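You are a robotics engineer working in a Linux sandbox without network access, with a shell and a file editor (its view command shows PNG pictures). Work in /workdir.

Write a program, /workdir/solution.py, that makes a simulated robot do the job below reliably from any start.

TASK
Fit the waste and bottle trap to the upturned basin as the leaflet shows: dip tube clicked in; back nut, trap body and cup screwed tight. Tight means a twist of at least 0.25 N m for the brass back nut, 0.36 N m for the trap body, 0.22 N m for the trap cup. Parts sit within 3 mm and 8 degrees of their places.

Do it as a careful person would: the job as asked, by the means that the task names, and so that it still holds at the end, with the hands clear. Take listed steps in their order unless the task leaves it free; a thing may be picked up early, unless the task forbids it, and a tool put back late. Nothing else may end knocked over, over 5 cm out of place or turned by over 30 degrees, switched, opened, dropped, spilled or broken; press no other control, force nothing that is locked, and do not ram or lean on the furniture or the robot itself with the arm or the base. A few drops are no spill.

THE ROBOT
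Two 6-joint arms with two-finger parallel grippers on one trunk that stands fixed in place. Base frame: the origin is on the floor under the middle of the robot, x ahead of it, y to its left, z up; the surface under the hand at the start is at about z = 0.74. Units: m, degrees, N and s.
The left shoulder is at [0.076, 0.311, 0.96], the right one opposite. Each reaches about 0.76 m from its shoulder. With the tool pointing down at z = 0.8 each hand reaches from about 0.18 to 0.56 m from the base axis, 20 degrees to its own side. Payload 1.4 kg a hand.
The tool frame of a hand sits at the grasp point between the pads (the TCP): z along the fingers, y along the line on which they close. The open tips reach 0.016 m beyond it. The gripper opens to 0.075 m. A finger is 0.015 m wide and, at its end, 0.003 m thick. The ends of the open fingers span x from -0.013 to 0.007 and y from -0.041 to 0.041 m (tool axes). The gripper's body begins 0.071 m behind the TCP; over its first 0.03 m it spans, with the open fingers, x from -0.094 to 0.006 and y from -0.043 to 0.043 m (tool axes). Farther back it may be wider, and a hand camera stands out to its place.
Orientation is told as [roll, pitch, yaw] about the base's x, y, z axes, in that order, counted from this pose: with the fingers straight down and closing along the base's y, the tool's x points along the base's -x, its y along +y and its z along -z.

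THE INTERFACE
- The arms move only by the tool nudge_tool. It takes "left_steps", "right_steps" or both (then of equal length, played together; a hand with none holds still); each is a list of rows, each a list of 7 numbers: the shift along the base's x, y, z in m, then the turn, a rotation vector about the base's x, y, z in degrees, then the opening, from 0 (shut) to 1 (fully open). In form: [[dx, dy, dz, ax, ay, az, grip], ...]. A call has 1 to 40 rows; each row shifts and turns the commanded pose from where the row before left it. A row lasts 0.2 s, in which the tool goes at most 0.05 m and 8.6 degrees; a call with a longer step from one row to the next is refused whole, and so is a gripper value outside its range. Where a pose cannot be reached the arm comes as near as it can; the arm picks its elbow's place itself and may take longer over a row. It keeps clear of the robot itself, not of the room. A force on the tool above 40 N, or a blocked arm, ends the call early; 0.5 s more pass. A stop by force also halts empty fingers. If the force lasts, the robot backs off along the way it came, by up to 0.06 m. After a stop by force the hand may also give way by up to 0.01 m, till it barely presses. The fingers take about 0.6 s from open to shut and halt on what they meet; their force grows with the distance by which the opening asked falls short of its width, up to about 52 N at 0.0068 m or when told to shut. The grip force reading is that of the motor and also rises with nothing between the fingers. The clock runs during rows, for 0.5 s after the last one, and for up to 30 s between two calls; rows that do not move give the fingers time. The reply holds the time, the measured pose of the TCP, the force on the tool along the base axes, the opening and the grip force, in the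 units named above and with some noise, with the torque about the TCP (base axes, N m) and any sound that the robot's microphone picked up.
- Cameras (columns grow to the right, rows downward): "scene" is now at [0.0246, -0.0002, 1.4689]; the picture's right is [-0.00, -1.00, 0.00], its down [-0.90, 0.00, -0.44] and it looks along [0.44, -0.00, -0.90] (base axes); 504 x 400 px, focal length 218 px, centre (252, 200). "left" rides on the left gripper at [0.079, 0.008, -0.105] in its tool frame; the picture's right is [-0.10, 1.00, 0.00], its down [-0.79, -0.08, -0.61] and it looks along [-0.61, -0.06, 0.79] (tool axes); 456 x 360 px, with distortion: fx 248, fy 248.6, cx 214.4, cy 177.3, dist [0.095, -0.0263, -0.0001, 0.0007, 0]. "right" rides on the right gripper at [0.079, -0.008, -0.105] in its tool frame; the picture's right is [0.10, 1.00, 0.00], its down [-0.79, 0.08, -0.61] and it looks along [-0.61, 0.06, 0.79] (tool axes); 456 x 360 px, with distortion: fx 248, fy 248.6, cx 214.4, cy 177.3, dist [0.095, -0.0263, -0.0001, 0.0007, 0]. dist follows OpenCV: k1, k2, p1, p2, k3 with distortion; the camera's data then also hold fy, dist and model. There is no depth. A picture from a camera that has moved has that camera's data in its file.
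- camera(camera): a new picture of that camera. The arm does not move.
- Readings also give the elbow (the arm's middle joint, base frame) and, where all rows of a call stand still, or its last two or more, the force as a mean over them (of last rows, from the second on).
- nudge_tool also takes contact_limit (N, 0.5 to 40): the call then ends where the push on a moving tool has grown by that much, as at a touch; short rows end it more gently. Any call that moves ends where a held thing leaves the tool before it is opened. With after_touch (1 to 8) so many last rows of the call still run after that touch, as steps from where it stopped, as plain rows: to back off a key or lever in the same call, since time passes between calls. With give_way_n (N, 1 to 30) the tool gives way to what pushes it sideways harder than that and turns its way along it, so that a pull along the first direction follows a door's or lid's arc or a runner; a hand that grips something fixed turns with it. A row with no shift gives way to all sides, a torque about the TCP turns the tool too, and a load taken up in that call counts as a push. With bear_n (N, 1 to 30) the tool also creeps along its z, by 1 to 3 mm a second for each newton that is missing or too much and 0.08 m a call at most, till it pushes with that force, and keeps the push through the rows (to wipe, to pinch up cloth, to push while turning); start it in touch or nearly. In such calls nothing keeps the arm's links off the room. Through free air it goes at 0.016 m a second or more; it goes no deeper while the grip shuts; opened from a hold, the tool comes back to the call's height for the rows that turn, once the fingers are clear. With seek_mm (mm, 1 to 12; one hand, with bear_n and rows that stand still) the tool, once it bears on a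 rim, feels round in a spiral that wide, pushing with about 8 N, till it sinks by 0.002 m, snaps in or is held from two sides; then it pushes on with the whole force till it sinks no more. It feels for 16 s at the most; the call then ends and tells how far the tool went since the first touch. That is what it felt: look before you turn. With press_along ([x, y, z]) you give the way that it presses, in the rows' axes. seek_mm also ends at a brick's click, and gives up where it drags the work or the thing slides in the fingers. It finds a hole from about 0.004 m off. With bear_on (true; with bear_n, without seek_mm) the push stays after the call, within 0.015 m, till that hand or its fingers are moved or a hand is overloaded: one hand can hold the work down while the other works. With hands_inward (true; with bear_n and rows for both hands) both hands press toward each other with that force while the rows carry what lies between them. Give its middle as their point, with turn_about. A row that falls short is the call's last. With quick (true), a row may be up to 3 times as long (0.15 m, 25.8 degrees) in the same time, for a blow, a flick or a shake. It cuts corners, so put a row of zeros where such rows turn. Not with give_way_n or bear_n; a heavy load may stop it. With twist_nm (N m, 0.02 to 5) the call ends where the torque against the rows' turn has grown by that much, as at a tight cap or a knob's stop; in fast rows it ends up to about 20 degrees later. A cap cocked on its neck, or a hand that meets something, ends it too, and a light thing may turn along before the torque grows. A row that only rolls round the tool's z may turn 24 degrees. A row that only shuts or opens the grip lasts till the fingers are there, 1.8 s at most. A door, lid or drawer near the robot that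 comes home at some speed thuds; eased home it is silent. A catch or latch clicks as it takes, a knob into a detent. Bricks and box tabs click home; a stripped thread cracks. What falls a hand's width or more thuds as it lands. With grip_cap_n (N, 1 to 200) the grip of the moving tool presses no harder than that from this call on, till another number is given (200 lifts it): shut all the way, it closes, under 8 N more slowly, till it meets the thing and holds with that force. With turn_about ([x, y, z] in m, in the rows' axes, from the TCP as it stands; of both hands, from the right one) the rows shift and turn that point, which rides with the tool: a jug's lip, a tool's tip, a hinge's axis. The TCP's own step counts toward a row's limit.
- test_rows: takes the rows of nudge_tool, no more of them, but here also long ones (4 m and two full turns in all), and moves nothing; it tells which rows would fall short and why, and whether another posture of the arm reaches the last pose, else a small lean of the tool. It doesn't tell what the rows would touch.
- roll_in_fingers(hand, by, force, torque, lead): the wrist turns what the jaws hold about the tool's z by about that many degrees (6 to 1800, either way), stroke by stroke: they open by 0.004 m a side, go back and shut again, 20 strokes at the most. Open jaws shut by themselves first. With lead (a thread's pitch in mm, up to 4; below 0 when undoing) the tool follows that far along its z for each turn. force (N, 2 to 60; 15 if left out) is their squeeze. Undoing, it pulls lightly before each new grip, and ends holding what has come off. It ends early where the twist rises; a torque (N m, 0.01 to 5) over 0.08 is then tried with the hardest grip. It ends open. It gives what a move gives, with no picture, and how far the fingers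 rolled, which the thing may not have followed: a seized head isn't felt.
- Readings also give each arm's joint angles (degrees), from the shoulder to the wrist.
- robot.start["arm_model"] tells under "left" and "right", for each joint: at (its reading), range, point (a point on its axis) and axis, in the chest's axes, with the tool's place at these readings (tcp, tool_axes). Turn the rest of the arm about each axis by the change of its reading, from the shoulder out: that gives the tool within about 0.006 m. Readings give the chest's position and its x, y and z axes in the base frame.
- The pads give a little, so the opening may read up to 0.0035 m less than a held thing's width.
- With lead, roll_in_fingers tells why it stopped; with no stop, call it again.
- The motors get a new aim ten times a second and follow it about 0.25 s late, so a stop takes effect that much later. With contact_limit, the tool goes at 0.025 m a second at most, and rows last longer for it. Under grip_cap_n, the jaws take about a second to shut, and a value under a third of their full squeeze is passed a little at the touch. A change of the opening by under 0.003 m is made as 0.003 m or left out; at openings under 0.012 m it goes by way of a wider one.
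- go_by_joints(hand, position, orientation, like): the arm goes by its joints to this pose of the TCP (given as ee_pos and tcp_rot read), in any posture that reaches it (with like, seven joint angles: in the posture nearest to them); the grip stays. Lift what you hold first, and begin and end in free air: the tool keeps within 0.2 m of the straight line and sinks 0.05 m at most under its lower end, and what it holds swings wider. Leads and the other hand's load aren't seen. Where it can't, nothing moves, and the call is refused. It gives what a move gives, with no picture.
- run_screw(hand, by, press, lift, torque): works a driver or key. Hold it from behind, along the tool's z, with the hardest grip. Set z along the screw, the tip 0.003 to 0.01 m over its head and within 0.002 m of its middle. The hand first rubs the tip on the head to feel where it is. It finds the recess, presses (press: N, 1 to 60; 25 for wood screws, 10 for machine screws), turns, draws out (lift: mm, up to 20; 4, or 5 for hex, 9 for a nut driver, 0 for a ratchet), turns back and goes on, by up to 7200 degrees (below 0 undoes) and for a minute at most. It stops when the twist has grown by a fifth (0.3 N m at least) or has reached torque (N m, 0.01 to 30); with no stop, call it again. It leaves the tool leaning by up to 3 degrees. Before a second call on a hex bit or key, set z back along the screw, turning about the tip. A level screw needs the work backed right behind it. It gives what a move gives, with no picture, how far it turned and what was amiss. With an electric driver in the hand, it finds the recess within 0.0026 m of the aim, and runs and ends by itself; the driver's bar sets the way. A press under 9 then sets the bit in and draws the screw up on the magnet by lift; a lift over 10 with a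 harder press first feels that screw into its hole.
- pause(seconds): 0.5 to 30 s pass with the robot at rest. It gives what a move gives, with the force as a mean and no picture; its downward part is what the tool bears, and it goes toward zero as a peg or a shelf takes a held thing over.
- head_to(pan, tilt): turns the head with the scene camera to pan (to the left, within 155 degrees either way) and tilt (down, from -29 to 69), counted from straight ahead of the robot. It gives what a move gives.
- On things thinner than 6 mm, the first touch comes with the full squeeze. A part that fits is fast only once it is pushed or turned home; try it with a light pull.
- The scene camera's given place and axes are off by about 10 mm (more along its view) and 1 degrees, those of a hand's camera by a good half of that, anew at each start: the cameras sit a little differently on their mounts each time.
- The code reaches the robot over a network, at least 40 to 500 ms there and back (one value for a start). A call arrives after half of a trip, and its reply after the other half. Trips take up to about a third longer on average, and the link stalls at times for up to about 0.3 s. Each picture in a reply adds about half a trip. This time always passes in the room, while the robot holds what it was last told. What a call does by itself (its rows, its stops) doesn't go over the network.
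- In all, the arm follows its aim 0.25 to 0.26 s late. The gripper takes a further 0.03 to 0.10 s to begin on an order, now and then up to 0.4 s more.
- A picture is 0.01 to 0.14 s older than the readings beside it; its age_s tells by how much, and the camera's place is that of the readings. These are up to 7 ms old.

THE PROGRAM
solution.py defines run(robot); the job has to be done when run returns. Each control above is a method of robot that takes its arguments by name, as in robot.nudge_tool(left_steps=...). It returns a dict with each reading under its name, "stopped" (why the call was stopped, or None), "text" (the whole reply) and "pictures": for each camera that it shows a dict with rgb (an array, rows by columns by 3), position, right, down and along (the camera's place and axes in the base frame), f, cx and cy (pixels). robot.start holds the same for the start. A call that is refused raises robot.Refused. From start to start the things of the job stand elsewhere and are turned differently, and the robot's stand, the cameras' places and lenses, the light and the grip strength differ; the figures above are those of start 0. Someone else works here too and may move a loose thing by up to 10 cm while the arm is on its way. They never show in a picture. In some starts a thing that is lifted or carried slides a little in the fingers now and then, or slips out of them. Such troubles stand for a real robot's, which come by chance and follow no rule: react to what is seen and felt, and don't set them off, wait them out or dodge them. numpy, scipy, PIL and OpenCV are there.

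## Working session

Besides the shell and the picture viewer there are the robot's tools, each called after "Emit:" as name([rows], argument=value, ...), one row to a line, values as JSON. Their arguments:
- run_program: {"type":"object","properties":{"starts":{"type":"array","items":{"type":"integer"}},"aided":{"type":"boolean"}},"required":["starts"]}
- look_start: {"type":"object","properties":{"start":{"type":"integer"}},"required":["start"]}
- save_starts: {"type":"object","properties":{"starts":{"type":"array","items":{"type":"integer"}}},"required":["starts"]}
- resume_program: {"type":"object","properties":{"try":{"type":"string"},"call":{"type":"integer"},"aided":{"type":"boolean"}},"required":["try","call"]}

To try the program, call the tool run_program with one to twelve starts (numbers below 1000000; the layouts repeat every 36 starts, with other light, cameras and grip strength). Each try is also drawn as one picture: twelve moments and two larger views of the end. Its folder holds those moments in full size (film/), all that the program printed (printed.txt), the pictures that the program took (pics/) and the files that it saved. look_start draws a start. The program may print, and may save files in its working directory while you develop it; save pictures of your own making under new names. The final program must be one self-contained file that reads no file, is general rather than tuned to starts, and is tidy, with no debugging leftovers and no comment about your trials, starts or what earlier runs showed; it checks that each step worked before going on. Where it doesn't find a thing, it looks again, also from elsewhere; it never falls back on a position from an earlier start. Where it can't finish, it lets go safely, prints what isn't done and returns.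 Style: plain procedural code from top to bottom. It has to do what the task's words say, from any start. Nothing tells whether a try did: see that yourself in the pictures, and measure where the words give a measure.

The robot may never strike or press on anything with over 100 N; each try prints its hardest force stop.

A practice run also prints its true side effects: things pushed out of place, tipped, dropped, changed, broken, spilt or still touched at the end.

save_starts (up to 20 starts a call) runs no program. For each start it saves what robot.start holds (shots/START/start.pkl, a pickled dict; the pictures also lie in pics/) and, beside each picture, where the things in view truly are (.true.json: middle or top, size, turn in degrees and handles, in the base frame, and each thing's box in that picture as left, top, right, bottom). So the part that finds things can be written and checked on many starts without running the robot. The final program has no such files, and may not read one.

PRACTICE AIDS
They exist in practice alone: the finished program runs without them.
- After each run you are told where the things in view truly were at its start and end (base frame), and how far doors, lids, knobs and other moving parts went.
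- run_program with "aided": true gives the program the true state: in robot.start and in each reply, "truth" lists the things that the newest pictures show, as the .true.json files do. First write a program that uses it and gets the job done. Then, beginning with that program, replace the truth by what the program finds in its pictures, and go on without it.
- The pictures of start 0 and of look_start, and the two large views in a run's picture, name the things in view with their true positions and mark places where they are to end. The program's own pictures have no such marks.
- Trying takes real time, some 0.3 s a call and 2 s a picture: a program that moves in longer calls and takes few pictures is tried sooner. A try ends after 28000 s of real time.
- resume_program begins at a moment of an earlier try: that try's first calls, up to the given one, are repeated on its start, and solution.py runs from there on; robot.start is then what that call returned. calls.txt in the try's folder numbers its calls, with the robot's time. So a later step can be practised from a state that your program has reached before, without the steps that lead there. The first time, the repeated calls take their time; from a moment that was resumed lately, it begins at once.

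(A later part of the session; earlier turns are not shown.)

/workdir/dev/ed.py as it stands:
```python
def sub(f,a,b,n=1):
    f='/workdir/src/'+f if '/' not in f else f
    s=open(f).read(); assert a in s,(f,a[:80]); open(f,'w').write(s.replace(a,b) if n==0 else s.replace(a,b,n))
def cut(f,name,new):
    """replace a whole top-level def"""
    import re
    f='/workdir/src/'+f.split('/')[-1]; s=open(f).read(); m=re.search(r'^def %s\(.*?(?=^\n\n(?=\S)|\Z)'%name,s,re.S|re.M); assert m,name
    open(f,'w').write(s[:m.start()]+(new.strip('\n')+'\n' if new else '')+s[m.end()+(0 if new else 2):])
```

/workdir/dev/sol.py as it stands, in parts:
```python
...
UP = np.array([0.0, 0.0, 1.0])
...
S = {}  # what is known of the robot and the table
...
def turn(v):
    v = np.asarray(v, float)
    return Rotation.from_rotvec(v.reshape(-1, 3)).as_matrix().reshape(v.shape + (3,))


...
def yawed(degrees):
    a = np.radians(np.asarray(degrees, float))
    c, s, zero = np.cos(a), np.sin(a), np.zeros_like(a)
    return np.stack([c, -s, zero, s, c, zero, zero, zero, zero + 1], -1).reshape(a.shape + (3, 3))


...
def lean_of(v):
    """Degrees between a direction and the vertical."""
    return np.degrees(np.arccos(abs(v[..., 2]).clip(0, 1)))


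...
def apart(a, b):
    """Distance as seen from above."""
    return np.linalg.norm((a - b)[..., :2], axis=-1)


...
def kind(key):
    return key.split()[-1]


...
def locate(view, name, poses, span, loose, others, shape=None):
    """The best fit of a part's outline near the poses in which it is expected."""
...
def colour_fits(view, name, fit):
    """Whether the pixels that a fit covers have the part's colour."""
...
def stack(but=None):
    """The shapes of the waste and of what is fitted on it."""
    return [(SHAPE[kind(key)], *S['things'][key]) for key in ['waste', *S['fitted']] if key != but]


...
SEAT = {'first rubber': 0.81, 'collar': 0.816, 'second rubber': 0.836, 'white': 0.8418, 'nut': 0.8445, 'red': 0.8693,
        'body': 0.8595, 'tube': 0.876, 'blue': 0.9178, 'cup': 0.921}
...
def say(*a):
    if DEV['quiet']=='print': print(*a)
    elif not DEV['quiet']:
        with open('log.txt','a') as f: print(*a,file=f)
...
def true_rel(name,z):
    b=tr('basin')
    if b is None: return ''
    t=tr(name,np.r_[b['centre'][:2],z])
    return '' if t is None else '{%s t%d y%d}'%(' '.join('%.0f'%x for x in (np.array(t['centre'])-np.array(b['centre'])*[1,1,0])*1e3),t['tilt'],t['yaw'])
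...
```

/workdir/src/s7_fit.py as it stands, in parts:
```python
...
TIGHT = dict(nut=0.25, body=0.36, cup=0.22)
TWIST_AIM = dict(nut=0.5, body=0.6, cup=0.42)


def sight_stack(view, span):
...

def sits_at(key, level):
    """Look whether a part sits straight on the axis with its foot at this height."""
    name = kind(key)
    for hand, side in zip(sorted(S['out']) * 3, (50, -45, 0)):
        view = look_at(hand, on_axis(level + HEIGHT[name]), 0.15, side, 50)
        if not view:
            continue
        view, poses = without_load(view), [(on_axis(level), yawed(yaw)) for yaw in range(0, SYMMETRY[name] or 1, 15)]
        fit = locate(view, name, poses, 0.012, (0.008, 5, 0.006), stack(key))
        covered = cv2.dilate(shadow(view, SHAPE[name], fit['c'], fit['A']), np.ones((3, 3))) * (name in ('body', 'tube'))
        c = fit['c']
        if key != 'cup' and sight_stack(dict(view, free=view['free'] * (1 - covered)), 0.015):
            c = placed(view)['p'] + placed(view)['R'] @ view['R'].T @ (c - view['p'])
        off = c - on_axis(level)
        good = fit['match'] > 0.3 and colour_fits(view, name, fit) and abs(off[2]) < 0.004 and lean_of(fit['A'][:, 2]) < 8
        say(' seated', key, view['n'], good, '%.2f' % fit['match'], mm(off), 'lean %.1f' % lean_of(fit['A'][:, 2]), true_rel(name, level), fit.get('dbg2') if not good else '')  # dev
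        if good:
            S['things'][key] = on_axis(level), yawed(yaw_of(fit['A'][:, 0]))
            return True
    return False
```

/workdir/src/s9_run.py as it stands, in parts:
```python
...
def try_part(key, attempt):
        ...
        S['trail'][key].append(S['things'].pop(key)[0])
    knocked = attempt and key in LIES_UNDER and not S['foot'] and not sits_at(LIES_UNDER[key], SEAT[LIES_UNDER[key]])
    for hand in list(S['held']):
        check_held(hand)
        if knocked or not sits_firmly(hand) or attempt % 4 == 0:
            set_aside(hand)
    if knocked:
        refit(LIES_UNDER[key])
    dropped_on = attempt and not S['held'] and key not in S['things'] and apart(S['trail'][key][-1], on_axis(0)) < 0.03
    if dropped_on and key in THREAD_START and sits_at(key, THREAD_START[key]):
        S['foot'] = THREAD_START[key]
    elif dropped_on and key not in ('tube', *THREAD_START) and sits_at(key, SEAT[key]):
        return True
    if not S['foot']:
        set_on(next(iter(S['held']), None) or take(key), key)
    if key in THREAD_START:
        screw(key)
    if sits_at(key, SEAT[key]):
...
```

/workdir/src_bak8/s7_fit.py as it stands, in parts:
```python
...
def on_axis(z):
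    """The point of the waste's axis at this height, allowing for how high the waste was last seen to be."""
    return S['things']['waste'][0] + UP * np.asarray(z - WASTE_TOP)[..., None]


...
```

```bash
cd /workdir; python3 - <<'E'
import sys; sys.path.insert(0,'dev')
from ed import *
sub('s7_fit.py','''def sits_at(key, level):''','''def hangs_aslant(view, key, fit):
    """Whether a ring that is caught aslant above its seat explains a picture better than this fit does."""
    poses = [(on_axis(SEAT[key] + 0.008), turn(np.radians(18) * v)) for v in yawed(np.arange(0, 360, 45))[..., 0]]
    rival = locate(view, kind(key), poses, 0.008, (0.006, 5, 0.004), stack(key))
    return lean_of(rival['A'][:, 2]) > 8 and rival['match'] > max(0.5, fit['match'] + 0.05)


def sits_at(key, level):''')
sub('s7_fit.py','''        good = fit['match'] > 0.3 and colour_fits(view, name, fit) and abs(off[2]) < 0.004 and lean_of(fit['A'][:, 2]) < 8
''','''        good = fit['match'] > CLEAR_MATCH.get(name, 0.3) and fit['seen'] > 30 and colour_fits(view, name, fit)
        good &= abs(off[2]) < 0.004 and lean_of(fit['A'][:, 2]) < 8
        if name in CLEAR_MATCH and hangs_aslant(view, key, fit):
            say(' seated', key, view['n'], 'aslant', '%.2f' % fit['match'], true_rel(name, level))  # dev
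            return False
''')
sub('s7_fit.py','''TWIST_AIM = dict(nut=0.5, body=0.6, cup=0.42)
''','''TWIST_AIM = dict(nut=0.5, body=0.6, cup=0.42)
CLEAR_MATCH = dict(rubber=0.39, white=0.42, red=0.49, blue=0.45)  # less, and a ring is not clearly seen on its seat
''')
sub('s9_run.py','''    dropped_on = attempt and not S['held'] and key not in S['things'] and apart(S['trail'][key][-1], on_axis(0)) < 0.03
''','''    place = S['things'][key][0] if key in S['things'] else (S['trail'][key] or [UP])[-1]
    dropped_on = attempt and not S['held'] and not S['foot'] and apart(place, on_axis(0)) < 0.03
''')
E
grep -h ' seated' runs/09*/log.txt | grep True | awk '{print $2,$(NF>0?4:4),$5}' | grep -v 'first\|second' | awk '{print $1,$3}' | sort -k1,1 -k2,2n | awk '{if($1!=p){p=$1;n=0}; if(n++<3) printf "%s %s; ",$1,$2}'; echo; sed -n '/== white/,$p' runs/097_start216/log.txt | grep -v 'bore\|axis\|  waste\|reanchor\|OFF' | cut -c1-135 | head -120
```

```text
blue 0.43; blue 0.44; blue 0.55; body 0.56; body 0.59; body 0.60; collar 0.49; collar 0.50; collar 0.53; cup 0.55; cup 0.56; cup 0.58; nut 0.40; nut 0.43; nut 0.43; red 0.30; red 0.37; red 0.42; tube 0.59; tube 0.62; tube 0.62; white 0.31; white 0.34; white 0.48; 
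== white call 151 t384 15:30 cpu 26
 plan white left cost 1/1 tilt 15 hd 77
  seen 42 white 0.73 1.00 raw z 754.0 lean 0.2 [338.7 362.8 754.0] {off -12 4 1 y-87/89}
  seen 43 white 0.78 1.00 raw z 753.5 lean 0.3 [339.1 361.9 753.6] {off -12 3 0 y-87/89}
  held 44 0.62 [-1.3 0.4 -0.7] tip 0.3 w 58.1 
   !! c162 stopped in row 25 (left hand): the held thing left the tool
  held 45 0.00 [0.0 0.0 0.0] tip 0.0 w 40.4 unseen
 TROUBLE the white slipped out of the fingers
== retry white call 163 t415 15:31 cpu 28
 seated white 46 False 0.49 [1.8 0.0 -1.5] lean 2.1 {-175 0 741 t0 y159} (np.float32(-0.03866744), np.float32(-0.55595875))
 seated white 47 False 0.79 [0.4 -2.7 -2.3] lean 0.5 {-175 0 741 t0 y159} (np.float32(-0.047319174), np.float32(-0.7370124))
 seated white 48 False 0.47 [-0.1 -0.3 -1.2] lean 1.5 {-175 0 741 t0 y159} (np.float32(-0.04040408), np.float32(-0.7711358))
 find again white [398.4 44.3 896.4] [338.0 365.5 805.3] [339.1 361.9 753.6]
  nothing 49 at [419.4 40.3 844.0] 0.50 1.00 False
  nothing 49 at [419.0 40.3 817.6] 0.41 1.00 False
  seen 50 white 0.47 1.00 raw z 843.4 lean 40.5 [421.7 32.5 843.4] {off 174 -10 104 y159/6}
 plan white left cost 0/0 tilt 55 hd -9
  NOT seen 51 white 0.32 1.00 None {off 174 -10 104 y159/-55}
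 find again white [421.7 32.5 843.4] [398.4 44.3 896.4] [338.0 365.5 805.3] [339.1 361.9 753.6]
  nothing 52 at [419.4 40.3 844.0] 0.53 1.00 False
  nothing 52 at [419.0 40.3 817.6] 0.32 1.00 False
  nothing 53 at [419.4 40.3 844.0] 0.45 1.00 False
  nothing 53 at [419.0 40.3 817.6] 0.25 1.00 False
  seen 54 white 0.58 1.00 raw z 823.4 lean 26.0 [411.4 44.6 823.4] {off 165 1 84 y159/2}
 plan white left cost 4/1 tilt 10 hd -12
  seen 55 white 0.31 1.00 raw z 839.6 lean 22.5 [422.8 47.0 839.6] {off 176 4 100 y159/-50}
  NOT seen 56 white 0.48 1.00 None {off 176 4 100 y159/-50}
 TROUBLE the white is no longer under the hand
== retry white call 199 t494 15:31 cpu 40
 seated white 57 False 0.48 [-0.8 -1.3 -1.0] lean 1.4 {-175 0 741 t0 y159} (np.float32(-0.043394327), np.float32(-0.6199875))
 seated white 58 False 0.50 [0.4 -0.4 -1.4] lean 1.3 {-175 0 741 t0 y159} (np.float32(-0.05012822), np.float32(-0.8571775))
 seated white 59 False 0.46 [0.8 -0.4 -1.2] lean 1.0 {-175 0 741 t0 y159} (np.float32(-0.035046577), np.float32(-0.71348953))
 find again white [422.8 47.0 839.6] [421.7 32.5 843.4] [398.4 44.3 896.4] [338.0 365.5 805.3]
  nothing 60 at [419.1 40.4 844.0] 0.54 1.00 True
  nothing 60 at [418.6 40.4 817.7] 0.30 1.00 False
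  nothing 61 at [419.1 40.4 844.0] 0.42 1.00 True
  nothing 61 at [418.6 40.4 817.7] 0.29 1.00 False
  seen 62 white 0.53 1.00 raw z 824.8 lean 26.4 [410.3 44.4 824.8] {off 164 1 85 y159/2}
 plan white left cost 12/9 tilt 12 hd -11
  NOT seen 63 white 0.52 1.00 None {off 164 1 85 y159/-51}
 find again white [410.3 44.4 824.8] [422.8 47.0 839.6] [421.7 32.5 843.4] [398.4 44.3 896.4]
  seen 64 white 0.56 1.00 raw z 858.4 lean 39.1 [430.7 66.4 858.4] {off 184 24 119 y159/-2}
 plan white left cost 0/0 tilt 39 hd 1
  seen 65 white 0.32 1.00 raw z 869.4 lean 40.2 [417.6 65.0 869.4] {off 171 23 130 y159/-39}
 plan white left cost 0/0 tilt -37 hd 13
  seen 66 white 0.38 1.00 raw z 869.9 lean 40.6 [414.1 61.4 869.9] {off 168 19 130 y159/-30}
  NOT seen 67 white 0.28 1.00 None {off 168 19 130 y159/-30}
 TROUBLE the white is no longer under the hand
== retry white call 234 t566 15:32 cpu 50
 seated white 68 False 0.44 [-0.5 -1.2 -1.2] lean 1.1 {-175 0 741 t0 y159} (np.float32(-0.043252468), np.float32(-0.6424651))
 seated white 69 False 0.46 [0.3 -0.3 -1.3] lean 1.6 {-175 0 741 t0 y159} (np.float32(-0.052471638), np.float32(-0.86307573))
 seated white 70 False 0.49 [-0.4 -0.1 -1.0] lean 1.9 {-175 0 741 t0 y159} (np.float32(-0.041418552), np.float32(-0.791914))
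 find again white [414.1 61.4 869.9] [410.3 44.4 824.8] [422.8 47.0 839.6] [421.7 32.5 843.4]
  seen 71 white 0.52 1.00 raw z 855.1 lean 39.9 [435.4 69.7 855.1] {off 189 27 115 y159/-1}
 plan white left cost 1/0 tilt 46 hd -25
  NOT seen 72 white 0.27 1.00 None {off 189 27 115 y159/-52}
 find again white [435.4 69.7 855.1] [414.1 61.4 869.9] [410.3 44.4 824.8] [422.8 47.0 839.6]
  seen 73 white 0.54 1.00 raw z 841.1 lean 41.0 [429.5 47.3 841.1] {off 182 5 101 y159/8}
 plan white left cost 7/7 tilt 60 hd 22
  NOT seen 74 white 0.25 1.00 None {off 182 5 101 y159/-3}
 find again white [429.5 47.3 841.1] [435.4 69.7 855.1] [414.1 61.4 869.9] [410.3 44.4 824.8]
  nothing 75 at [418.8 40.3 844.1] 0.52 1.00 True
  nothing 75 at [418.4 40.3 817.7] 0.32 1.00 False
  nothing 76 at [418.8 40.3 844.1] 0.61 1.00 False
  nothing 76 at [418.4 40.3 817.7] 0.26 1.00 False
  nothing 77 at [418.8 40.3 844.1] 0.75 1.00 True
  nothing 77 at [418.4 40.3 817.7] 0.41 1.00 False
  nothing 78 at [418.8 40.3 844.1] 0.72 1.00 True
  seen 78 white 0.44 1.00 raw z 839.4 lean 41.2 [466.7 68.3 839.4] {off 220 26 100 y159/52}
 plan white left cost 1/0 tilt -34 hd 30
  NOT seen 79 white 0.12 1.00 None {off 220 26 100 y159/-14}
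 find again white [466.7 68.3 839.4] [429.5 47.3 841.1] [435.4 69.7 855.1] [414.1 61.4 869.9]
  seen 80 white 0.43 1.00 raw z 855.3 lean 38.4 [435.6 72.4 855.3] {off 189 30 115 y159/-2}
 plan white left cost 1/0 tilt 44 hd -26
  seen 81 white 0.30 1.00 raw z 866.6 lean 41.8 [422.6 67.4 866.6] {off 176 25 127 y159/-56}
 plan white left cost 1/1 tilt -30 hd 33
  seen 82 white 0.32 1.00 raw z 867.5 lean 40.4 [415.7 55.4 867.5] {off 170 13 128 y159/-16}
 plan white left cost 0/0 tilt 43 hd -13
  NOT seen 83 white 0.25 1.00 None {off 170 13 128 y159/-49}
 TROUBLE the white does not stay where it is seen
== retry white call 285 t696 15:33 cpu 69
 seated white 84 False 0.45 [-0.4 -1.2 -1.2] lean 1.1 {-175 0 741 t0 y159} (np.float32(-0.044324398), np.float32(-0.6237936))
 seated white 85 False 0.52 [0.3 -0.2 -1.3] lean 2.0 {-175 0 741 t0 y159} (np.float32(-0.05152905), np.float32(-0.8352876))
 seated white 86 False 0.47 [-0.2 -0.1 -1.2] lean 2.0 {-175 0 741 t0 y159} (np.float32(-0.04103279), np.float32(-0.82537174))
 find again white [415.7 55.4 867.5] [466.7 68.3 839.4] [429.5 47.3 841.1] [435.4 69.7 855.1]
  nothing 87 at [418.8 40.6 844.2] 0.52 1.00 True
  nothing 87 at [418.3 40.6 817.8] 0.39 1.00 False
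  nothing 88 at [418.8 40.6 844.2] 0.43 1.00 True
  nothing 88 at [418.3 40.6 817.8] 0.27 1.00 False
  nothing 89 at [418.8 40.6 844.2] 0.56 1.00 True
  nothing 89 at [418.3 40.6 817.8] 0.40 1.00 False
  nothing 90 at [418.8 40.6 844.2] 0.74 1.00 True
  nothing 90 at [418.3 40.6 817.8] 0.24 1.00 False
  seen 91 white 0.57 1.00 raw z 856.5 lean 39.3 [440.5 67.5 856.5] {off 194 25 117 y159/-2}
 plan white left cost 2/1 tilt 45 hd -24
  NOT seen 92 white 0.28 1.00 None {off 194 25 117 y159/-56}
 find again white [440.5 67.5 856.5] [415.7 55.4 867.5] [466.7 68.3 839.4] [429.5 47.3 841.1]
  nothing 93 at [418.8 40.6 844.2] 0.48 1.00 True
  nothing 93 at [418.3 40.6 817.8] 0.34 1.00 False
  nothing 94 at [418.8 40.6 844.2] 0.52 1.00 False
  nothing 94 at [418.3 40.6 817.8] 0.28 1.00 False
  nothing 95 at [418.8 40.6 844.2] 0.59 1.00 True
  nothing 95 at [418.3 40.6 817.8] 0.42 1.00 False
  nothing 96 at [418.8 40.6 844.2] 0.65 1.00 True
  nothing 96 at [418.3 40.6 817.8] 0.40 1.00 False
  seen 97 white 0.52 1.00 raw z 855.5 lean 39.0 [440.9 14.9 855.5] {off 195 -29 116 y159/2}
 plan white right cost 12/10 tilt 43 hd 3
  NOT seen 98 white 0.21 1.00 None {off 195 -29 116 y159/48}
 find again white [440.9 14.9 855.5] [440.5 67.5 856.5] [415.7 55.4 867.5] [466.7 68.3 839.4]
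  nothing 99 at [418.8 40.6 844.2] 0.46 1.00 True
  nothing 99 at [418.3 40.6 817.8] 0.36 1.00 False
  nothing 100 at [418.8 40.6 844.2] 0.69 1.00 False
  nothing 100 at [418.3 40.6 817.8] 0.36 1.00 False
  nothing 101 at [418.8 40.6 844.2] 0.62 1.00 True
  nothing 101 at [418.3 40.6 817.8] 0.38 1.00 False
  nothing 102 at [418.8 40.6 844.2] 0.76 1.00 False
  seen 102 white 0.46 1.00 raw z 845.7 lean 40.9 [373.6 70.2 845.7] {off 126 28 106 y159/126}
 plan white right cost 1/0 tilt 47 hd -13
  NOT seen 103 white 0.19 1.00 None {off 126 28 106 y159/36}
 find again white [373.6 70.2 845.7] [440.9 14.9 855.5] [440.5 67.5 856.5] [415.7 55.4 867.5]
```

```bash
cd /workdir; sed -n '/seen 103 white/,$p' runs/097_start216/log.txt | grep -v 'bore\|axis\|  waste\|reanchor\|nothing\|find again\|white.*False' | cut -c1-125 | awk 'NR>28' | head -90; sed -n '/^def reach_over(/,/^def put_down/p' src/s6_handle.py
```

```text
  NOT seen 156 white 0.47 1.00 (np.float32(-1.0542789), np.float32(-0.062849045)) {off 175 378 14 y159/90}
 TROUBLE the white is no longer under the hand
== retry white call 532 t1419 15:40 cpu 206
board [394.5 367.4 740.0] 92 0.23
  seen 162 white 0.57 1.00 raw z 870.0 lean 36.4 [397.6 55.8 870.0] {off 151 14 130 y159/1}
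 plan white left cost 0/0 tilt 45 hd 3
  NOT seen 163 white 0.27 1.00 None {off 151 14 130 y159/-22}
  seen 164 white 0.43 1.00 raw z 856.1 lean 39.8 [425.7 78.6 856.1] {off 179 36 116 y159/-2}
 plan white left cost 0/0 tilt 42 hd -13
  seen 165 white 0.31 1.00 raw z 858.1 lean 39.1 [423.1 59.5 858.1] {off 177 17 118 y159/-45}
 plan white left cost 0/0 tilt 42 hd -13
  seen 166 white 0.41 1.00 raw z 850.9 lean 38.8 [423.6 44.2 850.9] {off 177 2 111 y159/-45}
 plan white left cost 0/0 tilt 48 hd -48
  seen 167 white 0.45 1.00 raw z 842.4 lean 39.2 [418.9 29.5 842.4] {off 173 -13 103 y159/-70}
 plan white left cost 2/1 tilt 60 hd -67
  NOT seen 168 white 0.15 1.00 None {off 173 -13 103 y159/-89}
  seen 173 white 0.45 1.00 raw z 862.5 lean 39.1 [460.3 60.7 862.5] {off 214 18 123 y159/3}
 plan white left cost 10/1 tilt 17 hd 7
  NOT seen 174 white 0.16 1.00 None {off 214 18 123 y159/-34}
 TROUBLE the white does not stay where it is seen
== retry white call 591 t1583 15:41 cpu 234
board [394.6 367.5 740.0] 92 0.22
board [395.0 367.5 740.0] 92 0.23
  seen 192 white 0.97 1.00 raw z 737.4 lean 0.7 [241.4 37.2 739.6] {off -6 -6 0 y159/0}
 plan white right cost 21/17 tilt 35 hd 28
  seen 193 white 0.57 1.00 raw z 742.1 lean 2.3 [241.8 47.0 740.7] {off -5 4 1 y159/90}
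  seen 194 white 0.61 1.00 raw z 742.2 lean 0.7 [240.5 45.4 741.0] {off -6 2 1 y159/90}
  held 195 0.56 [-0.0 0.2 -0.1] tip 1.5 w 58.2 
  held 196 0.51 [0.1 -0.1 -0.7] tip 1.3 w 58.2 
    truly {0 -2 875 t0 y132}
  held 197 0.52 [0.1 0.0 0.5] tip 0.9 w 58.1 
  held 198 0.43 [0.2 0.3 -0.7] tip 1.5 w 58.2 
    down
  held 199 0.52 [1.7 -0.7 -3.8] tip 1.9 w 58.2 
 seated white 200 True 0.59 [-1.3 -1.9 2.8] lean 1.4 {-1 0 843 t0 y100} 
== nut call 680 t1826 15:43 cpu 272
 plan nut right cost 13/10 tilt -10 hd -92 -> [260.0 -100.0] up
  seen 201 nut 0.54 0.57 raw z 744.4 lean 0.8 [208.8 -5.8 740.8] {off 1 -1 1 y-32/15}
 plan nut right cost 15/12 tilt -10 hd -18 -> [260.0 -100.0] up
  seen 202 nut 0.70 0.94 raw z 743.4 lean 0.7 [204.3 -4.6 741.5] {off -4 0 2 y-32/28}
 plan nut right cost 8/5 tilt -40 hd -126 -> [260.0 -100.0] up
  seen 203 nut 0.56 0.91 raw z 740.4 lean 3.0 [203.3 -5.3 740.1] {off -5 -0 1 y-32/28}
 plan nut right cost 26/24 tilt -10 hd -66 -> [260.0 -100.0] up
  NOT seen 204 nut 0.39 -0.05 None {off -5 -0 1 y-32/28}
  seen 205 nut 0.66 0.97 raw z 753.6 lean 3.5 [205.7 -5.4 742.0] {off -2 -0 3 y-32/38}
 plan nut right cost 4/1 tilt -35 hd -115 -> [260.0 -100.0] up
  seen 206 nut 0.59 0.94 raw z 751.2 lean 1.7 [204.9 -4.6 743.1] {off -3 0 4 y-32/54}
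 plan nut right cost 10/7 tilt -12 hd -100 -> [260.0 -100.0] up
  seen 207 nut 0.57 0.92 raw z 753.7 lean 0.2 [205.4 -4.8 751.7] {off -3 0 1 y-32/99}
 TROUBLE the nut does not stay where it is seen
== retry nut call 701 t1881 15:44 cpu 281
 plan nut right cost 61/2 tilt -25 hd -115 -> [320.0 -140.0] up
  seen 208 nut 0.61 0.94 raw z 752.9 lean 0.3 [204.5 -5.3 751.6] {off -4 -0 1 y-32/26}
 plan nut right cost 87/30 tilt -15 hd -68 -> [320.0 -140.0] up
  seen 209 nut 0.52 0.95 raw z 743.3 lean 0.8 [206.7 -4.5 749.8] {off -1 0 -1 y-32/71}
 plan nut right cost 90/32 tilt -15 hd -23 -> [320.0 -140.0] up
  seen 210 nut 0.68 0.92 raw z 754.9 lean 1.1 [204.7 -3.4 752.7] {off -3 2 2 y-32/132}
   !! c714 right hand out of reach, approached as far as the arm can: row 3 (row 3: the arm would meet the robot's body; shor
  seen 211 nut 0.67 0.92 raw z 754.3 lean 0.6 [204.9 -2.9 752.4] {off -3 2 2 y-32/132}
   !! c717 right hand out of reach, approached as far as the arm can: row 1 (row 1: the arm would meet the robot's body; shor
   !! c719 right hand out of reach, approached as far as the arm can: row 1 (row 1: the arm would meet the robot's body; shor
   !! c721 right hand out of reach, approached as far as the arm can: row 1 (row 1: the arm would meet the robot's body; shor
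    OFF [-0.1 0.9 27.2] [-0.8  1.4  1.4 -1.4 -0.8  1.4]
 TROUBLE the hand does not get down to the nut
== retry nut call 723 t1919 15:44 cpu 285
 plan nut right cost 76/21 tilt -10 hd -82 -> [320.0 -140.0] up
  NOT seen 212 nut 0.29 0.13 None {off -3 2 2 y-32/72}
  seen 213 nut 0.66 0.97 raw z 751.0 lean 3.5 [206.9 -4.9 741.5] {off -1 0 2 y-32/38}
 plan nut right cost 4/1 tilt -35 hd -115 -> [260.0 -100.0] up
   !! c732 right hand out of reach, approached as far as the arm can: row 22 (row 22: the arm would meet the robot's body; sh
  seen 214 nut 0.59 0.95 raw z 749.8 lean 2.3 [205.1 -5.0 742.5] {off -3 -0 3 y-32/54}
 plan nut right cost 10/7 tilt -12 hd -99 -> [260.0 -100.0] up
  seen 215 nut 0.59 0.86 raw z 751.1 lean 1.1 [206.4 -5.1 743.2] {off -2 -0 4 y-32/69}
 plan nut right cost 14/12 tilt -12 hd -84 -> [260.0 -100.0] up
  seen 216 nut 0.51 0.93 raw z 743.4 lean 0.9 [207.2 -4.2 750.0] {off -1 1 -0 y-32/99}
 plan nut right cost 60/1 tilt -25 hd -114 -> [320.0 -140.0] up
  seen 217 nut 0.57 0.95 raw z 752.1 lean 0.8 [204.8 -5.5 751.3] {off -3 -0 1 y-32/25}
 plan nut right cost 77/21 tilt -10 hd -68 -> [320.0 -140.0] up
  NOT seen 218 nut 0.24 0.01 None {off -3 -0 1 y-32/85}
 TROUBLE the nut does not stay where it is seen
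== retry nut call 745 t1969 15:45 cpu 296
  seen 219 nut 0.65 0.96 raw z 750.1 lean 3.1 [207.7 -4.8 741.4] {off -0 0 2 y-32/20}
 plan nut right cost 18/15 tilt -12 hd -73 -> [260.0 -100.0] up
  seen 220 nut 0.53 0.93 raw z 744.1 lean 0.8 [208.0 -3.1 749.8] {off 0 2 -1 y-32/35}
 plan nut right cost 61/1 tilt -30 hd -118 -> [320.0 -140.0] up
  seen 221 nut 0.55 0.96 raw z 751.7 lean 2.6 [204.8 -5.2 751.2] {off -3 -0 1 y-32/36}
  seen 222 nut 0.58 0.91 raw z 752.3 lean 3.0 [205.2 -4.6 751.5] {off -3 0 1 y-32/36}
  bad width 0.0523
  bad width 0.0519
 TROUBLE the fingers missed the nut
def reach_over(key):
    """Plan a move and bring the hand over the part, till the part is seen where the plan took it to be."""
    shunned = dict.fromkeys(SIDE, 0)
    for _ in range(6):
        if key not in S['things']:
            find_again(key)
        grasp, place = plan_move(key, shunned)
        if not grasp:
            doubt(key)
            raise RuntimeError(f'the {key} is out of reach')
        hand, (c, A) = grasp['hand'], grasp['part']
        shunned = {other: 10 * (other != hand) for other in SIDE}  # each hand sees the part a little elsewhere
        S['things'][key], S['visit'] = (c, A), S['visit'] + 1
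        S['grip'][hand] = opening_for(grasp['across']) / OPEN
        p, R = tool_at(grasp['hold'], c, A)
        planned = posture_cost(hand, p, R)
        hover = p + at_height(unit(at_height(R[:, 0], 0)) * np.array([0.025, 0.012, 0])[:, None], max(0.045, reach_down(key, grasp) + 0.03))
        free = np.minimum(ease(hand, hover, np.tile(R, (3, 1, 1))) / 3, gap_to_plate(hover + R @ S['mount'][hand][0]) / 0.06)
        move_to(hand, hover[free.clip(None, 1).argmax()], R)
        if not sight(look(hand), key, 0.03):
            doubt(key)
        elif (apart(S['things'][key][0], c) < 0.012 and np.linalg.norm(turn_of(S['things'][key][1] @ A.T)) < 0.2
              and posture_cost(hand, *tool_at(grasp['hold'], *S['things'][key])) < planned + 6):
            return grasp, place
    raise RuntimeError(f'the {key} does not stay where it is seen')


def lift_past_rails(hand, p, R):
    """The red washer is held firmly only by fingers that would also grip the rails: lift it clear of them first."""
    for rise in (0.011, 0.016, 0.021):
        go(hand, p + UP * rise, R, step=0.005)
        if squeeze(hand, squeeze_for('red'), FORCE['red']) < 0.0256:
            return
        say('  rails', width(hand))  # dev
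        set_grip(hand, PAST_RAILS, FORCE['red'])
    let_go(hand, 0.05)
    raise RuntimeError('the fingers keep meeting the rails')


def pick(key, grasp, stay):
    """Grasp a part and lift it; with stay, a ring that hangs on the stack is kept there."""
    hand, name, straight = grasp['hand'], kind(key), reach_down(key, grasp)
    p, R = tool_at(grasp['hold'], *S['things'][key])
    bias = stroke(hand, p + UP * max(0.015, straight + 0.005), R, p, np.clip(straight - 0.015, 0, 0.012))
    S['failed'].append(R)
    if not sight(look(hand), key, 0.01):
        lift(hand, 0.04)
        doubt(key)
        raise RuntimeError(f'the {key} is no longer under the hand')
    p, R = tool_at(grasp['hold'], *S['things'][key])
    fingers = in_room(finger_points(grasp['across']), p, R)
    touch = min(gap_to_ground(fingers).min(), distance(SHAPE['basin'], *S['things']['basin'], fingers).min()) < 0.0015
    railed = on_rails(S['things'][key][0])
    for higher in (0, 0.0025):
        if come_to(hand, p + UP * (0.003 * touch + higher), R, p, straight, 0.6 * bias, 0.0014) > 0.004:
            lift(hand, 0.05)
            raise RuntimeError(f'the hand does not get down to the {key}')
        if touch:
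            spiral(hand, 0, 0.0045 + 0.0015 * min(3, len(S['failed']) - 1 + (p[2] > RAIL_TOP + 0.03)))
        if close_on(hand, key, grasp['across'], PAST_RAILS * railed):
            break
    else:
        lift(hand, 0.05)
        raise RuntimeError(f'the fingers missed the {key}')
    _, c, A = S['held'][hand]
    S['held'][hand] = key, c + [0, grasp['hold'][0][1] - c[1], 0], A
    if stay and is_threaded(hand):
        return
    if key in THREAD_START and apart(p + R @ c, on_axis(0)) < 0.006 and is_fast(hand):
        leave_on_thread(hand, np.clip((p + R @ c - on_axis(0))[2], SEAT[key], THREAD_START[key]))
        raise RuntimeError(f'the {key} is on its thread already')
    if name == 'red' and railed:
        lift_past_rails(hand, p, R)
    if 0.025 < apart(p + R @ c, on_axis(0)) < 0.06 and lean_of((R @ A)[:, 2]) > 20:  # it may hang on the collar's spigot
        p = p + 0.02 * unit(at_height(p + R @ c - on_axis(0), 0.02))
        go(hand, p, R, step=0.005, rest=0)
    over_stack = (TOP[key] + 0.02 - (p + R @ c)[2]) * (apart(p, on_axis(0)) < 0.05)
    go(hand, p + UP * max(0.05, over_stack), R, step=0.007)
    tipped = check_held(hand, deep=0.0015)
    if name in SQUEEZED and (tipped > 9 or S['held'][hand][1][0] > 0.008):
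        set_aside(hand)
        raise RuntimeError(f'the {key} was held too loosely')
    S['failed'].pop()


def put_down(hand, c, A):
```

```bash
cd /workdir; sed -n '/^def note_place(/,/^def recognise/p' src/s4_find.py;  sed -n '/^def ways_to_rest(/,/^def ways_to_hang/p' src/s4_find.py; sed -n '/^def doubt(/,/^def /p' src/s6_handle.py
```

```text
def note_place(view, key, fit):
    """Take a fit as the place of a resting part, and learn about the arm from it."""
    name, c, A = kind(key), fit['c'], fit['A']
    label, trust = f'{key} {S["visit"]}', fit['match'] + 0.3
    S['match'][key] = max(fit['match'], S['match'].get(key, 0))
    if is_perched(name, c, A):
        S['things'][key] = c, A
    elif is_lying(name, A):
        middle = learn(view, label, middle_of(name, c, A), TABLE + AXIS_HEIGHT[name], trust)
        A = placed(view)['R'] @ view['R'].T @ A
        S['things'][key] = laid_flat(name, middle - A[:, 2] * HEIGHT[name] / 2, A)
    else:
        up = np.sign(A[2, 2])
        c = learn(view, label, c, level_at(c) + HEIGHT[name] * (up < 0), trust, A[:, 2])
        S['things'][key] = c, yawed(yaw_of(placed(view)['R'] @ view['R'].T @ A[:, 0])) * [1, up, up]
    say('  seen', view['n'], key, '%.2f %.2f' % (fit['match'], fit['agreement']), 'raw z %.1f lean %.1f' % (fit['c'][2] * 1e3, lean_of(fit['A'][:, 2])), mm(c), true_off(key))  # dev


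def move_board(shift, Y=np.eye(3), but=None):
    middle, axes = S['board']
    for key, (c, A) in S['things'].items():
        if key in ON_BOARD and key != but and level_at(c) == RAIL_TOP:
            S['things'][key] = middle + shift + Y @ (c - middle), Y @ A
    S['board'] = middle + shift, Y @ axes


def sight(view, key, span):
    """Find a resting part again, near its last place and about as it was turned."""
    name, (c, A) = kind(key), S['things'][key]
    view = read_table(view) if name in LOOSE else view
    middle, turns = middle_of(name, c, A), (0, -15, 15) if SYMMETRY[name] or is_lying(name, A) else (0,)
    poses = [helix(c, A, middle, degrees, 0) for degrees in turns]
    fit = locate(view, name, poses, span, (0.015, 4, span / 2), stack())
    doubts = [poses] if span < 0.03 and fit['match'] < 0.55 else []
    if name in THREAD_START and S['trail'][key] and not is_lying(name, A) and min(fit['match'], fit['agreement'] - 0.35) < 0.55:
        doubts.append([overturned(name, c1, A1 @ yawed(spin)) for c1, A1 in poses for spin in (0, 30)[:1 + (name == 'nut')]])
    for others in doubts:
        wide = locate(view, name, others, 0.03, (0.015, 4, 0.015), stack())
        fit = wide if wide['match'] + wide['agreement'] > fit['match'] + fit['agreement'] + 0.08 else fit
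    if not believable(view, name, fit):
        say('  NOT seen', view['n'], key, '%.2f %.2f' % (fit['match'], fit['agreement']), fit.get('dbg2'), true_off(key))  # dev
        return False
    note_place(view, key, fit)
    shift = at_height(S['things'][key][0] - c, 0)
    if key in ON_BOARD and level_at(c) == RAIL_TOP and np.linalg.norm(shift) < 0.03:
        move_board(shift, but=key)
    return True


def recognise(view, choices, span, others=()):
def ways_to_rest(name, place):
    """Poses in which a part may be laid out on the table or the board."""
    if name in ('body', 'tube'):
        return [lying_at(name, place, yaw) for yaw in range(0, 180 if name == 'tube' else 360, 15)]
    return [(at_height(place, level_at(place)), yawed(yaw)) for yaw in range(0, SYMMETRY[name] or 1, 20)]


def overturned(name, c, A):
    """A part's pose when it is upside down in the same place."""
    return c + A[:, 2] * HEIGHT[name], A * [1, -1, -1]


def ways_to_fall(name, place):
    """Groups of poses in which a part may have come to rest at this place and height: any side up, or leaning."""
    yaws, tipped = range(0, 360, 15), lambda degrees: turn([0, np.radians(degrees), 0])
    groups = [[yawed(yaw) for yaw in range(0, SYMMETRY[name] or 1, 20)]]
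    if name in THREAD_START:
        groups.append([A @ tipped(180) for A in groups[0]])
    if name in DROOP:
        groups.append([lying_at(name, place, yaw, side)[1] for yaw in yaws for side in (1, -1)[:1 + (name == 'body')]])
    if name == 'body':
        groups.append([yawed(yaw) @ tipped(lean) for yaw in yaws for lean in (35, 157)])
    elif name not in DROOP:
        spins = dict(nut=(0, 30), collar=(0, 90, 180, 270)).get(name, (0,))
        groups.append([yawed(yaw) @ tipped(lean) @ yawed(spin) for lean, step in ((18, 60), (36, 36), (54, 30), (75, 24))
                       for yaw in range(0, 360, step) for spin in spins])
    middles = [[(place - A[:, 2] * HEIGHT[name] / 2, A) for A in group] for group in groups]
    return [[(c + UP * (place[2] - part_points(name, c, A)[:, 2].min()), A) for c, A in group] for group in middles]


def ways_to_hang(key):
def doubt(key):
    """Forget a part's pose. What has twice been taken for it in vain is not believed again."""
    place = S['things'].pop(key)[0]
    S['mirages'].append(place)
    S['trail'][key].append(place)


def reach_over(key):
```

```bash
cd /workdir; cat src/s5_grasp.py | sed -n '17,250p'
```

```text
HEADING = 20  # degrees from the arm's bearing at which parts are set on the waste
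BLADE_EDGE = np.array([(x, 0, z) for z in np.arange(16, -17, -2)
                       for x in (7, np.interp(z, [-16, -8, 0, 8, 16], [-29, -24, -19, -12, -6]))]) / 1000


def pinch_pose(name, foot, heading, tilt, tips):
    """Tool poses round an upright part, with the fingertips that far above its foot."""
    R, t = tilted(heading, tilt), np.radians(tilt) + 0 * np.asarray(heading)
    corner = 0.0066 - (PINCH[name] - tips) / 2 / abs(np.sin(t)).clip(0.01)  # a thin ring on the table meets only the tips' lower corner
    x = np.sign(t) * np.maximum(0.0055 * abs(np.sin(t)), corner)
    z = (0.0165 * np.cos(t) + 0.0068 * abs(np.sin(t)) - PINCH[name] + tips - x * np.sin(t)) / np.cos(t)
    return foot + UP * PINCH[name] - apply(R, np.stack([x, 0 * x, z], -1)), R


def upright_grasps(name, c, A):
    """Tool poses, the width they close on, their style, their cost, and the part's pose as it goes with them."""
    headings = np.arange(30, 360, 60) if name == 'nut' else np.arange(0, 360, 10)
    heading, tilt, choice, short = combine(headings, TILTS, range(len(TIPS[name])), (0, 0.006, 0.01))
    p, R = pinch_pose(name, -short[:, None] * yawed(heading)[..., 0], heading, tilt, np.take(TIPS[name], choice.astype(int)))
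    turned = A @ yawed(heading * (not SYMMETRY[name]))
    return (c + p @ A.T, A @ R, np.full(len(p), ACROSS[name]), tilt + 1000 * choice, 4 * choice + 1500 * short,
            np.tile(c, (len(p), 1)), turned)


def overturned_grasps(name, c, A):
    """Like upright_grasps, for a part that is upside down. They close along its x, so that it can be laid on its side."""
    c, A = overturned(name, c, A)
    heading, tilt = combine(dict(nut=range(30, 360, 60), body=(90, 270)).get(name, range(0, 360, 10)), [*range(-40, 51, 5), 53])
    p, R = pinch_pose(name, np.zeros(3), heading, tilt, TIPS[name][0])
    turned = A @ yawed((heading - np.copysign(90, tilt)) * (name != 'body')) * [1, -1, -1]
    return (c + p @ A.T, A @ R, np.full(len(p), ACROSS[name] + 0.006 * (name == 'nut')), tilt + 1000 * heading * (name == 'body'),
            0 * tilt, np.tile(c + A[:, 2] * HEIGHT[name], (len(p), 1)), turned)


def end_grasps(c, A, end, inward, across, length):
    """Like upright_grasps, for one end of a part on its side: the fingers lean toward the part and roll round it."""
    lean, roll, flip = combine([0, 15, 30, 40, 50, 58], range(-48, 49, 12), (0, 1))
    inward = unit(at_height(inward, 0))
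    R = tilted(yaw_of(inward) + 180 * flip, lean * (1 - 2 * flip))
    edge = BLADE_EDGE @ np.swapaxes(R, 1, 2)
    rise = -0.008 - edge[..., 2].min(1)
    reach = np.where(edge[..., 2] + rise[:, None] < 0.014, edge @ inward, -1).max(1)
    rolled = turn(np.radians(roll)[:, None] * inward)
    p = end + apply(rolled, rise[:, None] * UP + (length - reach)[:, None] * inward)
    return (p, rolled @ R, np.full(len(p), across), lean + 100 * flip + 1e6 * (end @ [1, 2, 0]), (roll / 15) ** 2 + abs(lean - 40) / 20 + flip / 10,
            np.tile(c, (len(p), 1)), np.tile(A, (len(p), 1, 1)))


def part_ends(name, c, A):
    """The ends by which a part on its side can be taken; the first one lets it be stood up."""
    axis, top = A[:, 2], c + A[:, 2] * HEIGHT[name]
    if name == 'body':
        return [(c, A, top, -axis, 0.052, 0.0105), (c, A, c, axis, 0.054, 0.017),
                (c, A, c + A @ [0.058, 0, 0.039] + UP * 0.002, -A[:, 0], 0.035, 0.02)]
    other_way = [(top, A * [-1, 1, -1], c, axis, ACROSS[name], 0.028)] if name == 'tube' else []
    return [(c, A, top, -axis, ACROSS[name], 0.028), *other_way]


def lying_grasps(name, c, A):
    return [np.concatenate(v) for v in zip(*[end_grasps(*end) for end in part_ends(name, c, A)])]


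def opening_for(across):
    return min(OPEN, across + 0.017)


def posture_cost(hand, p, R, rises=(0, 0.045)):
    """Grows near the joints' limits, and as the arm is stretched: it then has little reach left, and feels forces badly."""
    free = np.min([ease(hand, p + UP * rise, R) for rise in rises], 0)
    elbow = np.degrees(np.min([solve(hand, p + UP * rise, R)[..., 2] for rise in rises], 0))
    return np.where(free > 1, 0.5 * (10 - free).clip(0) + ((55 - elbow).clip(0) / 6) ** 2, np.inf)


def room_cost(hand, key, p, R, across):
    """What it costs in lack of room to have the open and the shut fingers at these poses."""
    qs, cost = solve(hand, p, R), np.zeros(len(p))
    for size in np.unique(across):
        these = across == size
        near, ground = room(hand, qs[these], hand_points(opening_for(size)))
        shut = hand_points(max(SQUEEZED.get(kind(key), size - 0.002), PAST_RAILS + 0.002))
        ground = np.minimum(ground, gap_to_ground(in_room(shut[shut[:, 3] == 0], p[these], R[these])).min(1))
        arm = np.min(np.add(room(hand, qs[these], shut[shut[:, 3] > 0], [key]), [[0], [0.012]]), 0)
        cost[these] = (2000 * (0.005 - near).clip(0) + 8000 * (-0.004 - near).clip(0) + 3000 * (0.002 - ground).clip(0)
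                       + 500 * (0.024 - arm).clip(0) + 1000 * (np.minimum(arm - 0.004, ground) < -0.008))
    return cost


def view_cost(key, eyes, targets):
    """What it costs if the camera, on its way down, has the plate, the basin or the stack between it and the part."""
    lines = [eye[:, None] + (targets - eye)[:, None] * np.linspace(0, 0.95, 40)[:, None] for eye in (eyes + UP * 0.045, eyes + UP * 0.015)]
    cost = 8.0 * (gap_to_plate(lines[0][:, :26]).min(1) < 0.008)
    if apart(targets[0], on_axis(0)) > 0.02:
        X = np.concatenate(lines, 1)
        behind = (apart(X, on_axis(0)) < 0.027) & (X[..., 2] < TOP[key] - 0.01)
        cost += 25 * (behind | (distance(SHAPE['basin'], *S['things']['basin'], X) < -0.004)).any(1)
    return cost


def grasps(hand, key):
    """The best grasp of each style by which a hand can take a part where it is."""
    name, (c, A) = kind(key), S['things'][key]
    options = (lying_grasps if is_lying(name, A) else overturned_grasps if is_overturned(name, A) else upright_grasps)(name, c, A)
    cost = options[4] + posture_cost(hand, *options[:2])
    p, R, across, style, _, c, A, cost = [v[np.isfinite(cost)] for v in (*options, cost)]
    if not len(p):
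        return []
    cost += room_cost(hand, key, p, R, across) + 0.01 * abs(wrap(heading_of(R) - bearing(hand, p)))
    cost += view_cost(key, p + R @ S['mount'][hand][0], middle_of(name, c, A))
    railed = key in ON_BOARD and on_rails(S['things'][key][0])
    if railed:  # fingers that close across the rails reach down beside them
        askew = abs(R[:, :, 1] @ S['board'][1][:, 0])
        cost += 8 * askew + 15 * (askew > 0.3) * (name in ('red', 'blue'))
    for failed in S['failed']:
        cost += (2 if railed else 6) * (np.einsum('nij,ij->n', R, failed) > 2.9)
    best = [np.flatnonzero(style == s)[cost[style == s].argmin()] for s in np.unique(style)]
    return [dict(hand=hand, cost=cost[i], across=across[i], part=(c[i], A[i]), hold=((c[i] - p[i]) @ R[i], R[i].T @ A[i]))
            for i in best]


def tool_at(hold, c, A):
    """The tool pose at which a part that is held like this has the pose (c, A)."""
    R = A @ hold[1].T
    return c - R @ hold[0], R


def tool_over(hold, foot, heading):
    """The tool pose with this heading at which the held part stands upright at foot."""
    up = hold[1][:, 2]
    R = tilted(heading, np.degrees(np.arctan2(-up[0], -up[2])))
    R = turn(np.cross(R @ up, UP)) @ R
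    return foot - R @ hold[0], R


def fitting_cost(hand, key, hold):
    """How awkward it is to set a part on the waste when it is held like this."""
    axis = S['things']['waste'][0]
    p, R = tool_over(hold, at_height(axis, SEAT[key]), bearing(hand, axis) + HEADING + np.array([10, 0, -20]))
    tilt = np.degrees(np.arctan2(-hold[1][0, 2], -hold[1][2, 2]))
    awkward = ((tilt - 15) / 10) ** 2 + 3 * max(0, tilt - 50) * (key in THREAD_START)
    return awkward + 2 * posture_cost(hand, p, R, (0, TOP[key] + 0.04 - SEAT[key])).max()


def best_tilts(key):
    """For each hand, the cost and the tilt of the grasp that would suit the waste best."""
    name, best = kind(key), {}
    for hand in SIDE:
        holds = [(tilt, *pinch_pose(name, np.zeros(3), 0, tilt, TIPS[name][0])) for tilt in range(0, 56, 5)]
        best[hand] = min((fitting_cost(hand, key, (-p @ R, R.T)), tilt) for tilt, p, R in holds)
    return best


def free_spots(key):
    """Places where a part can be put down, and how much each lacks in room."""
    X = GRID[::5, ::5].reshape(-1, 3)
    c, A = S['board']
    gap = np.min([gap_to_things(X + UP * 0.005, [key]), on_grid(S['edge'], X) + 0.015,
                  np.linalg.norm((abs((X - c) @ A)[:, :2] - BOARD).clip(0), axis=1)], 0)
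    wanted = 0.095 if kind(key) in ('body', 'collar', 'tube') else 0.075
    return X[gap > wanted - 0.035], 250 * (wanted - gap[gap > wanted - 0.035]).clip(0)


def spread(spots, cost, count):
    """The cheapest spots that are not too near each other, with their costs."""
    cost, chosen = cost.copy(), []
    while np.isfinite(cost).any() and len(chosen) < count:
        chosen.append((spots[cost.argmin()], cost.min()))
        cost[apart(spots, chosen[-1][0]) < 0.05] = np.inf
    return chosen


def destinations(key):
    """Poses on the table from which a part would be easy to go on with, and their costs."""
    name, (c, A), (spots, cost) = kind(key), S['things'][key], free_spots(key)
    cost, Y = cost + 4 * apart(spots, c), yawed(np.arange(0, 360, 15))
    onward = np.min([awkward + posture_cost(hand, *pinch_pose(name, spots, bearing(hand, spots), tilt, TIPS[name][-1]))
                     + 20 * abs(apart(spots, SHOULDER[hand]) - 0.33 - 0.003 * tilt)
                     for hand, (awkward, tilt) in best_tilts(key).items()], 0)
    drop = UP * max(0, 0.001 - TIPS[name][0])
    poses = [(spot + drop, A1, total) for spot, total in spread(spots, cost + onward.clip(0, 60), 40) for A1 in Y]
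    if name == 'nut':  # let go steeply on its edge, it falls on its flange
        poses += [(spot + UP * 0.054, A1 @ turn([np.radians(66), 0, 0]), total + 25)
                  for spot, total in spread(spots, cost + onward.clip(0, 60) / 2, 20) for A1 in Y]
    if is_overturned(name, A):
        for hand, shoulder in SHOULDER.items():  # from here it can be tipped toward the robot
            poses += [(*overturned(name, spot, A1), total + 50 + abs(wrap(yaw_of(A1[:, 1]) - bearing(hand, spot))) / 3)
                      for spot, total in spread(spots, cost + 100 * abs(apart(spots, shoulder) - 0.48), 6) for A1 in Y]
    if name in DROOP:
        c0, A0 = lying_at(name, np.zeros(3), 0)
        p0, R0, _, _, usual, _, _ = end_grasps(*part_ends(name, c0, A0)[0])
        p0, R0 = p0[usual.argmin()], R0[usual.argmin()]
        reach = np.min([abs(apart(spots, shoulder) - 0.45) for shoulder in SHOULDER.values()], 0)
        for spot, total in spread(spots, cost + 40 * reach, 20):
            spot = at_height(spot, 0)
            onward = np.min([posture_cost(hand, spot + Y @ p0, Y @ R0) + abs(wrap(heading_of(Y @ R0) - bearing(hand, spot))) / 10
                             for hand in SIDE], 0)
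            poses += zip(spot + Y @ c0, Y @ A0, total + onward + 25)
    return [np.array(v) for v in zip(*poses)]


def plan_shift(key, options):
    """The best of these grasps for moving a part to a better place, with that place: (cost, grasp, c, A)."""
    poses, moves = destinations(key), []
    for grasp in sorted(options, key=lambda g: g['cost'])[:80] if poses else ():
        hand, (c, A, cost) = grasp['hand'], poses
        if moves and grasp['cost'] + cost.min() > min(move[0] for move in moves):
            break
        p, R = tool_at(grasp['hold'], c, A)
        cost = cost + posture_cost(hand, p, R) + 100 * (R[:, 2, 2] + 0.5).clip(0) + 0.01 * abs(wrap(heading_of(R) - bearing(hand, p)))
        best = np.argsort(cost)[:40]
        best = best[np.isfinite(cost[best])]
        if len(best):
            parked = S['things'].pop(key)
            total = grasp['cost'] + cost[best] + room_cost(hand, key, p[best], R[best], np.full(len(best), grasp['across']))
            S['things'][key] = parked
            moves.append((total.min(), grasp, c[best[total.argmin()]], A[best[total.argmin()]]))
    return min(moves, key=lambda move: move[0], default=(np.inf, None, None, None))


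def plan_move(key, shunned):
    """How to take a part, and where to put it down first if it can't go straight to the waste. shunned: extra cost by hand."""
    options = [dict(grasp, cost=grasp['cost'] + shunned[hand]) for hand in SIDE for grasp in grasps(hand, key)]
    fallen = is_lying(kind(key), S['things'][key][1]) or is_overturned(kind(key), S['things'][key][1])
    direct = [(g['cost'] + fitting_cost(g['hand'], key, g['hold']), g) for g in options if not fallen]
    cost, grasp = min(direct, key=lambda d: d[0], default=(np.inf, None))
    place = None
    if cost > 15 and not (kind(key) in ('rubber', 'blue') and apart(S['things'][key][0], on_axis(0)) < 0.02):
        shifted = plan_shift(key, options)
        if shifted[0] + 15 < cost:
            cost, grasp, *place = shifted
    if cost > 150:
        return None, None
    R = tool_at(grasp['hold'], *grasp['part'])[1]  # dev
    say(' plan', key, grasp['hand'], 'cost %.0f/%.0f tilt %.0f hd %.0f' % (cost, grasp['cost'], lean_of(R[:, 2]) * np.sign(-R[2, 0]), wrap(heading_of(R) - bearing(grasp['hand'], grasp['part'][0]))), *(['->', mm(place[0][:2]), 'lying' if is_lying(kind(key), place[1]) else 'up'] if place else []))  # dev
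    return grasp, place
```

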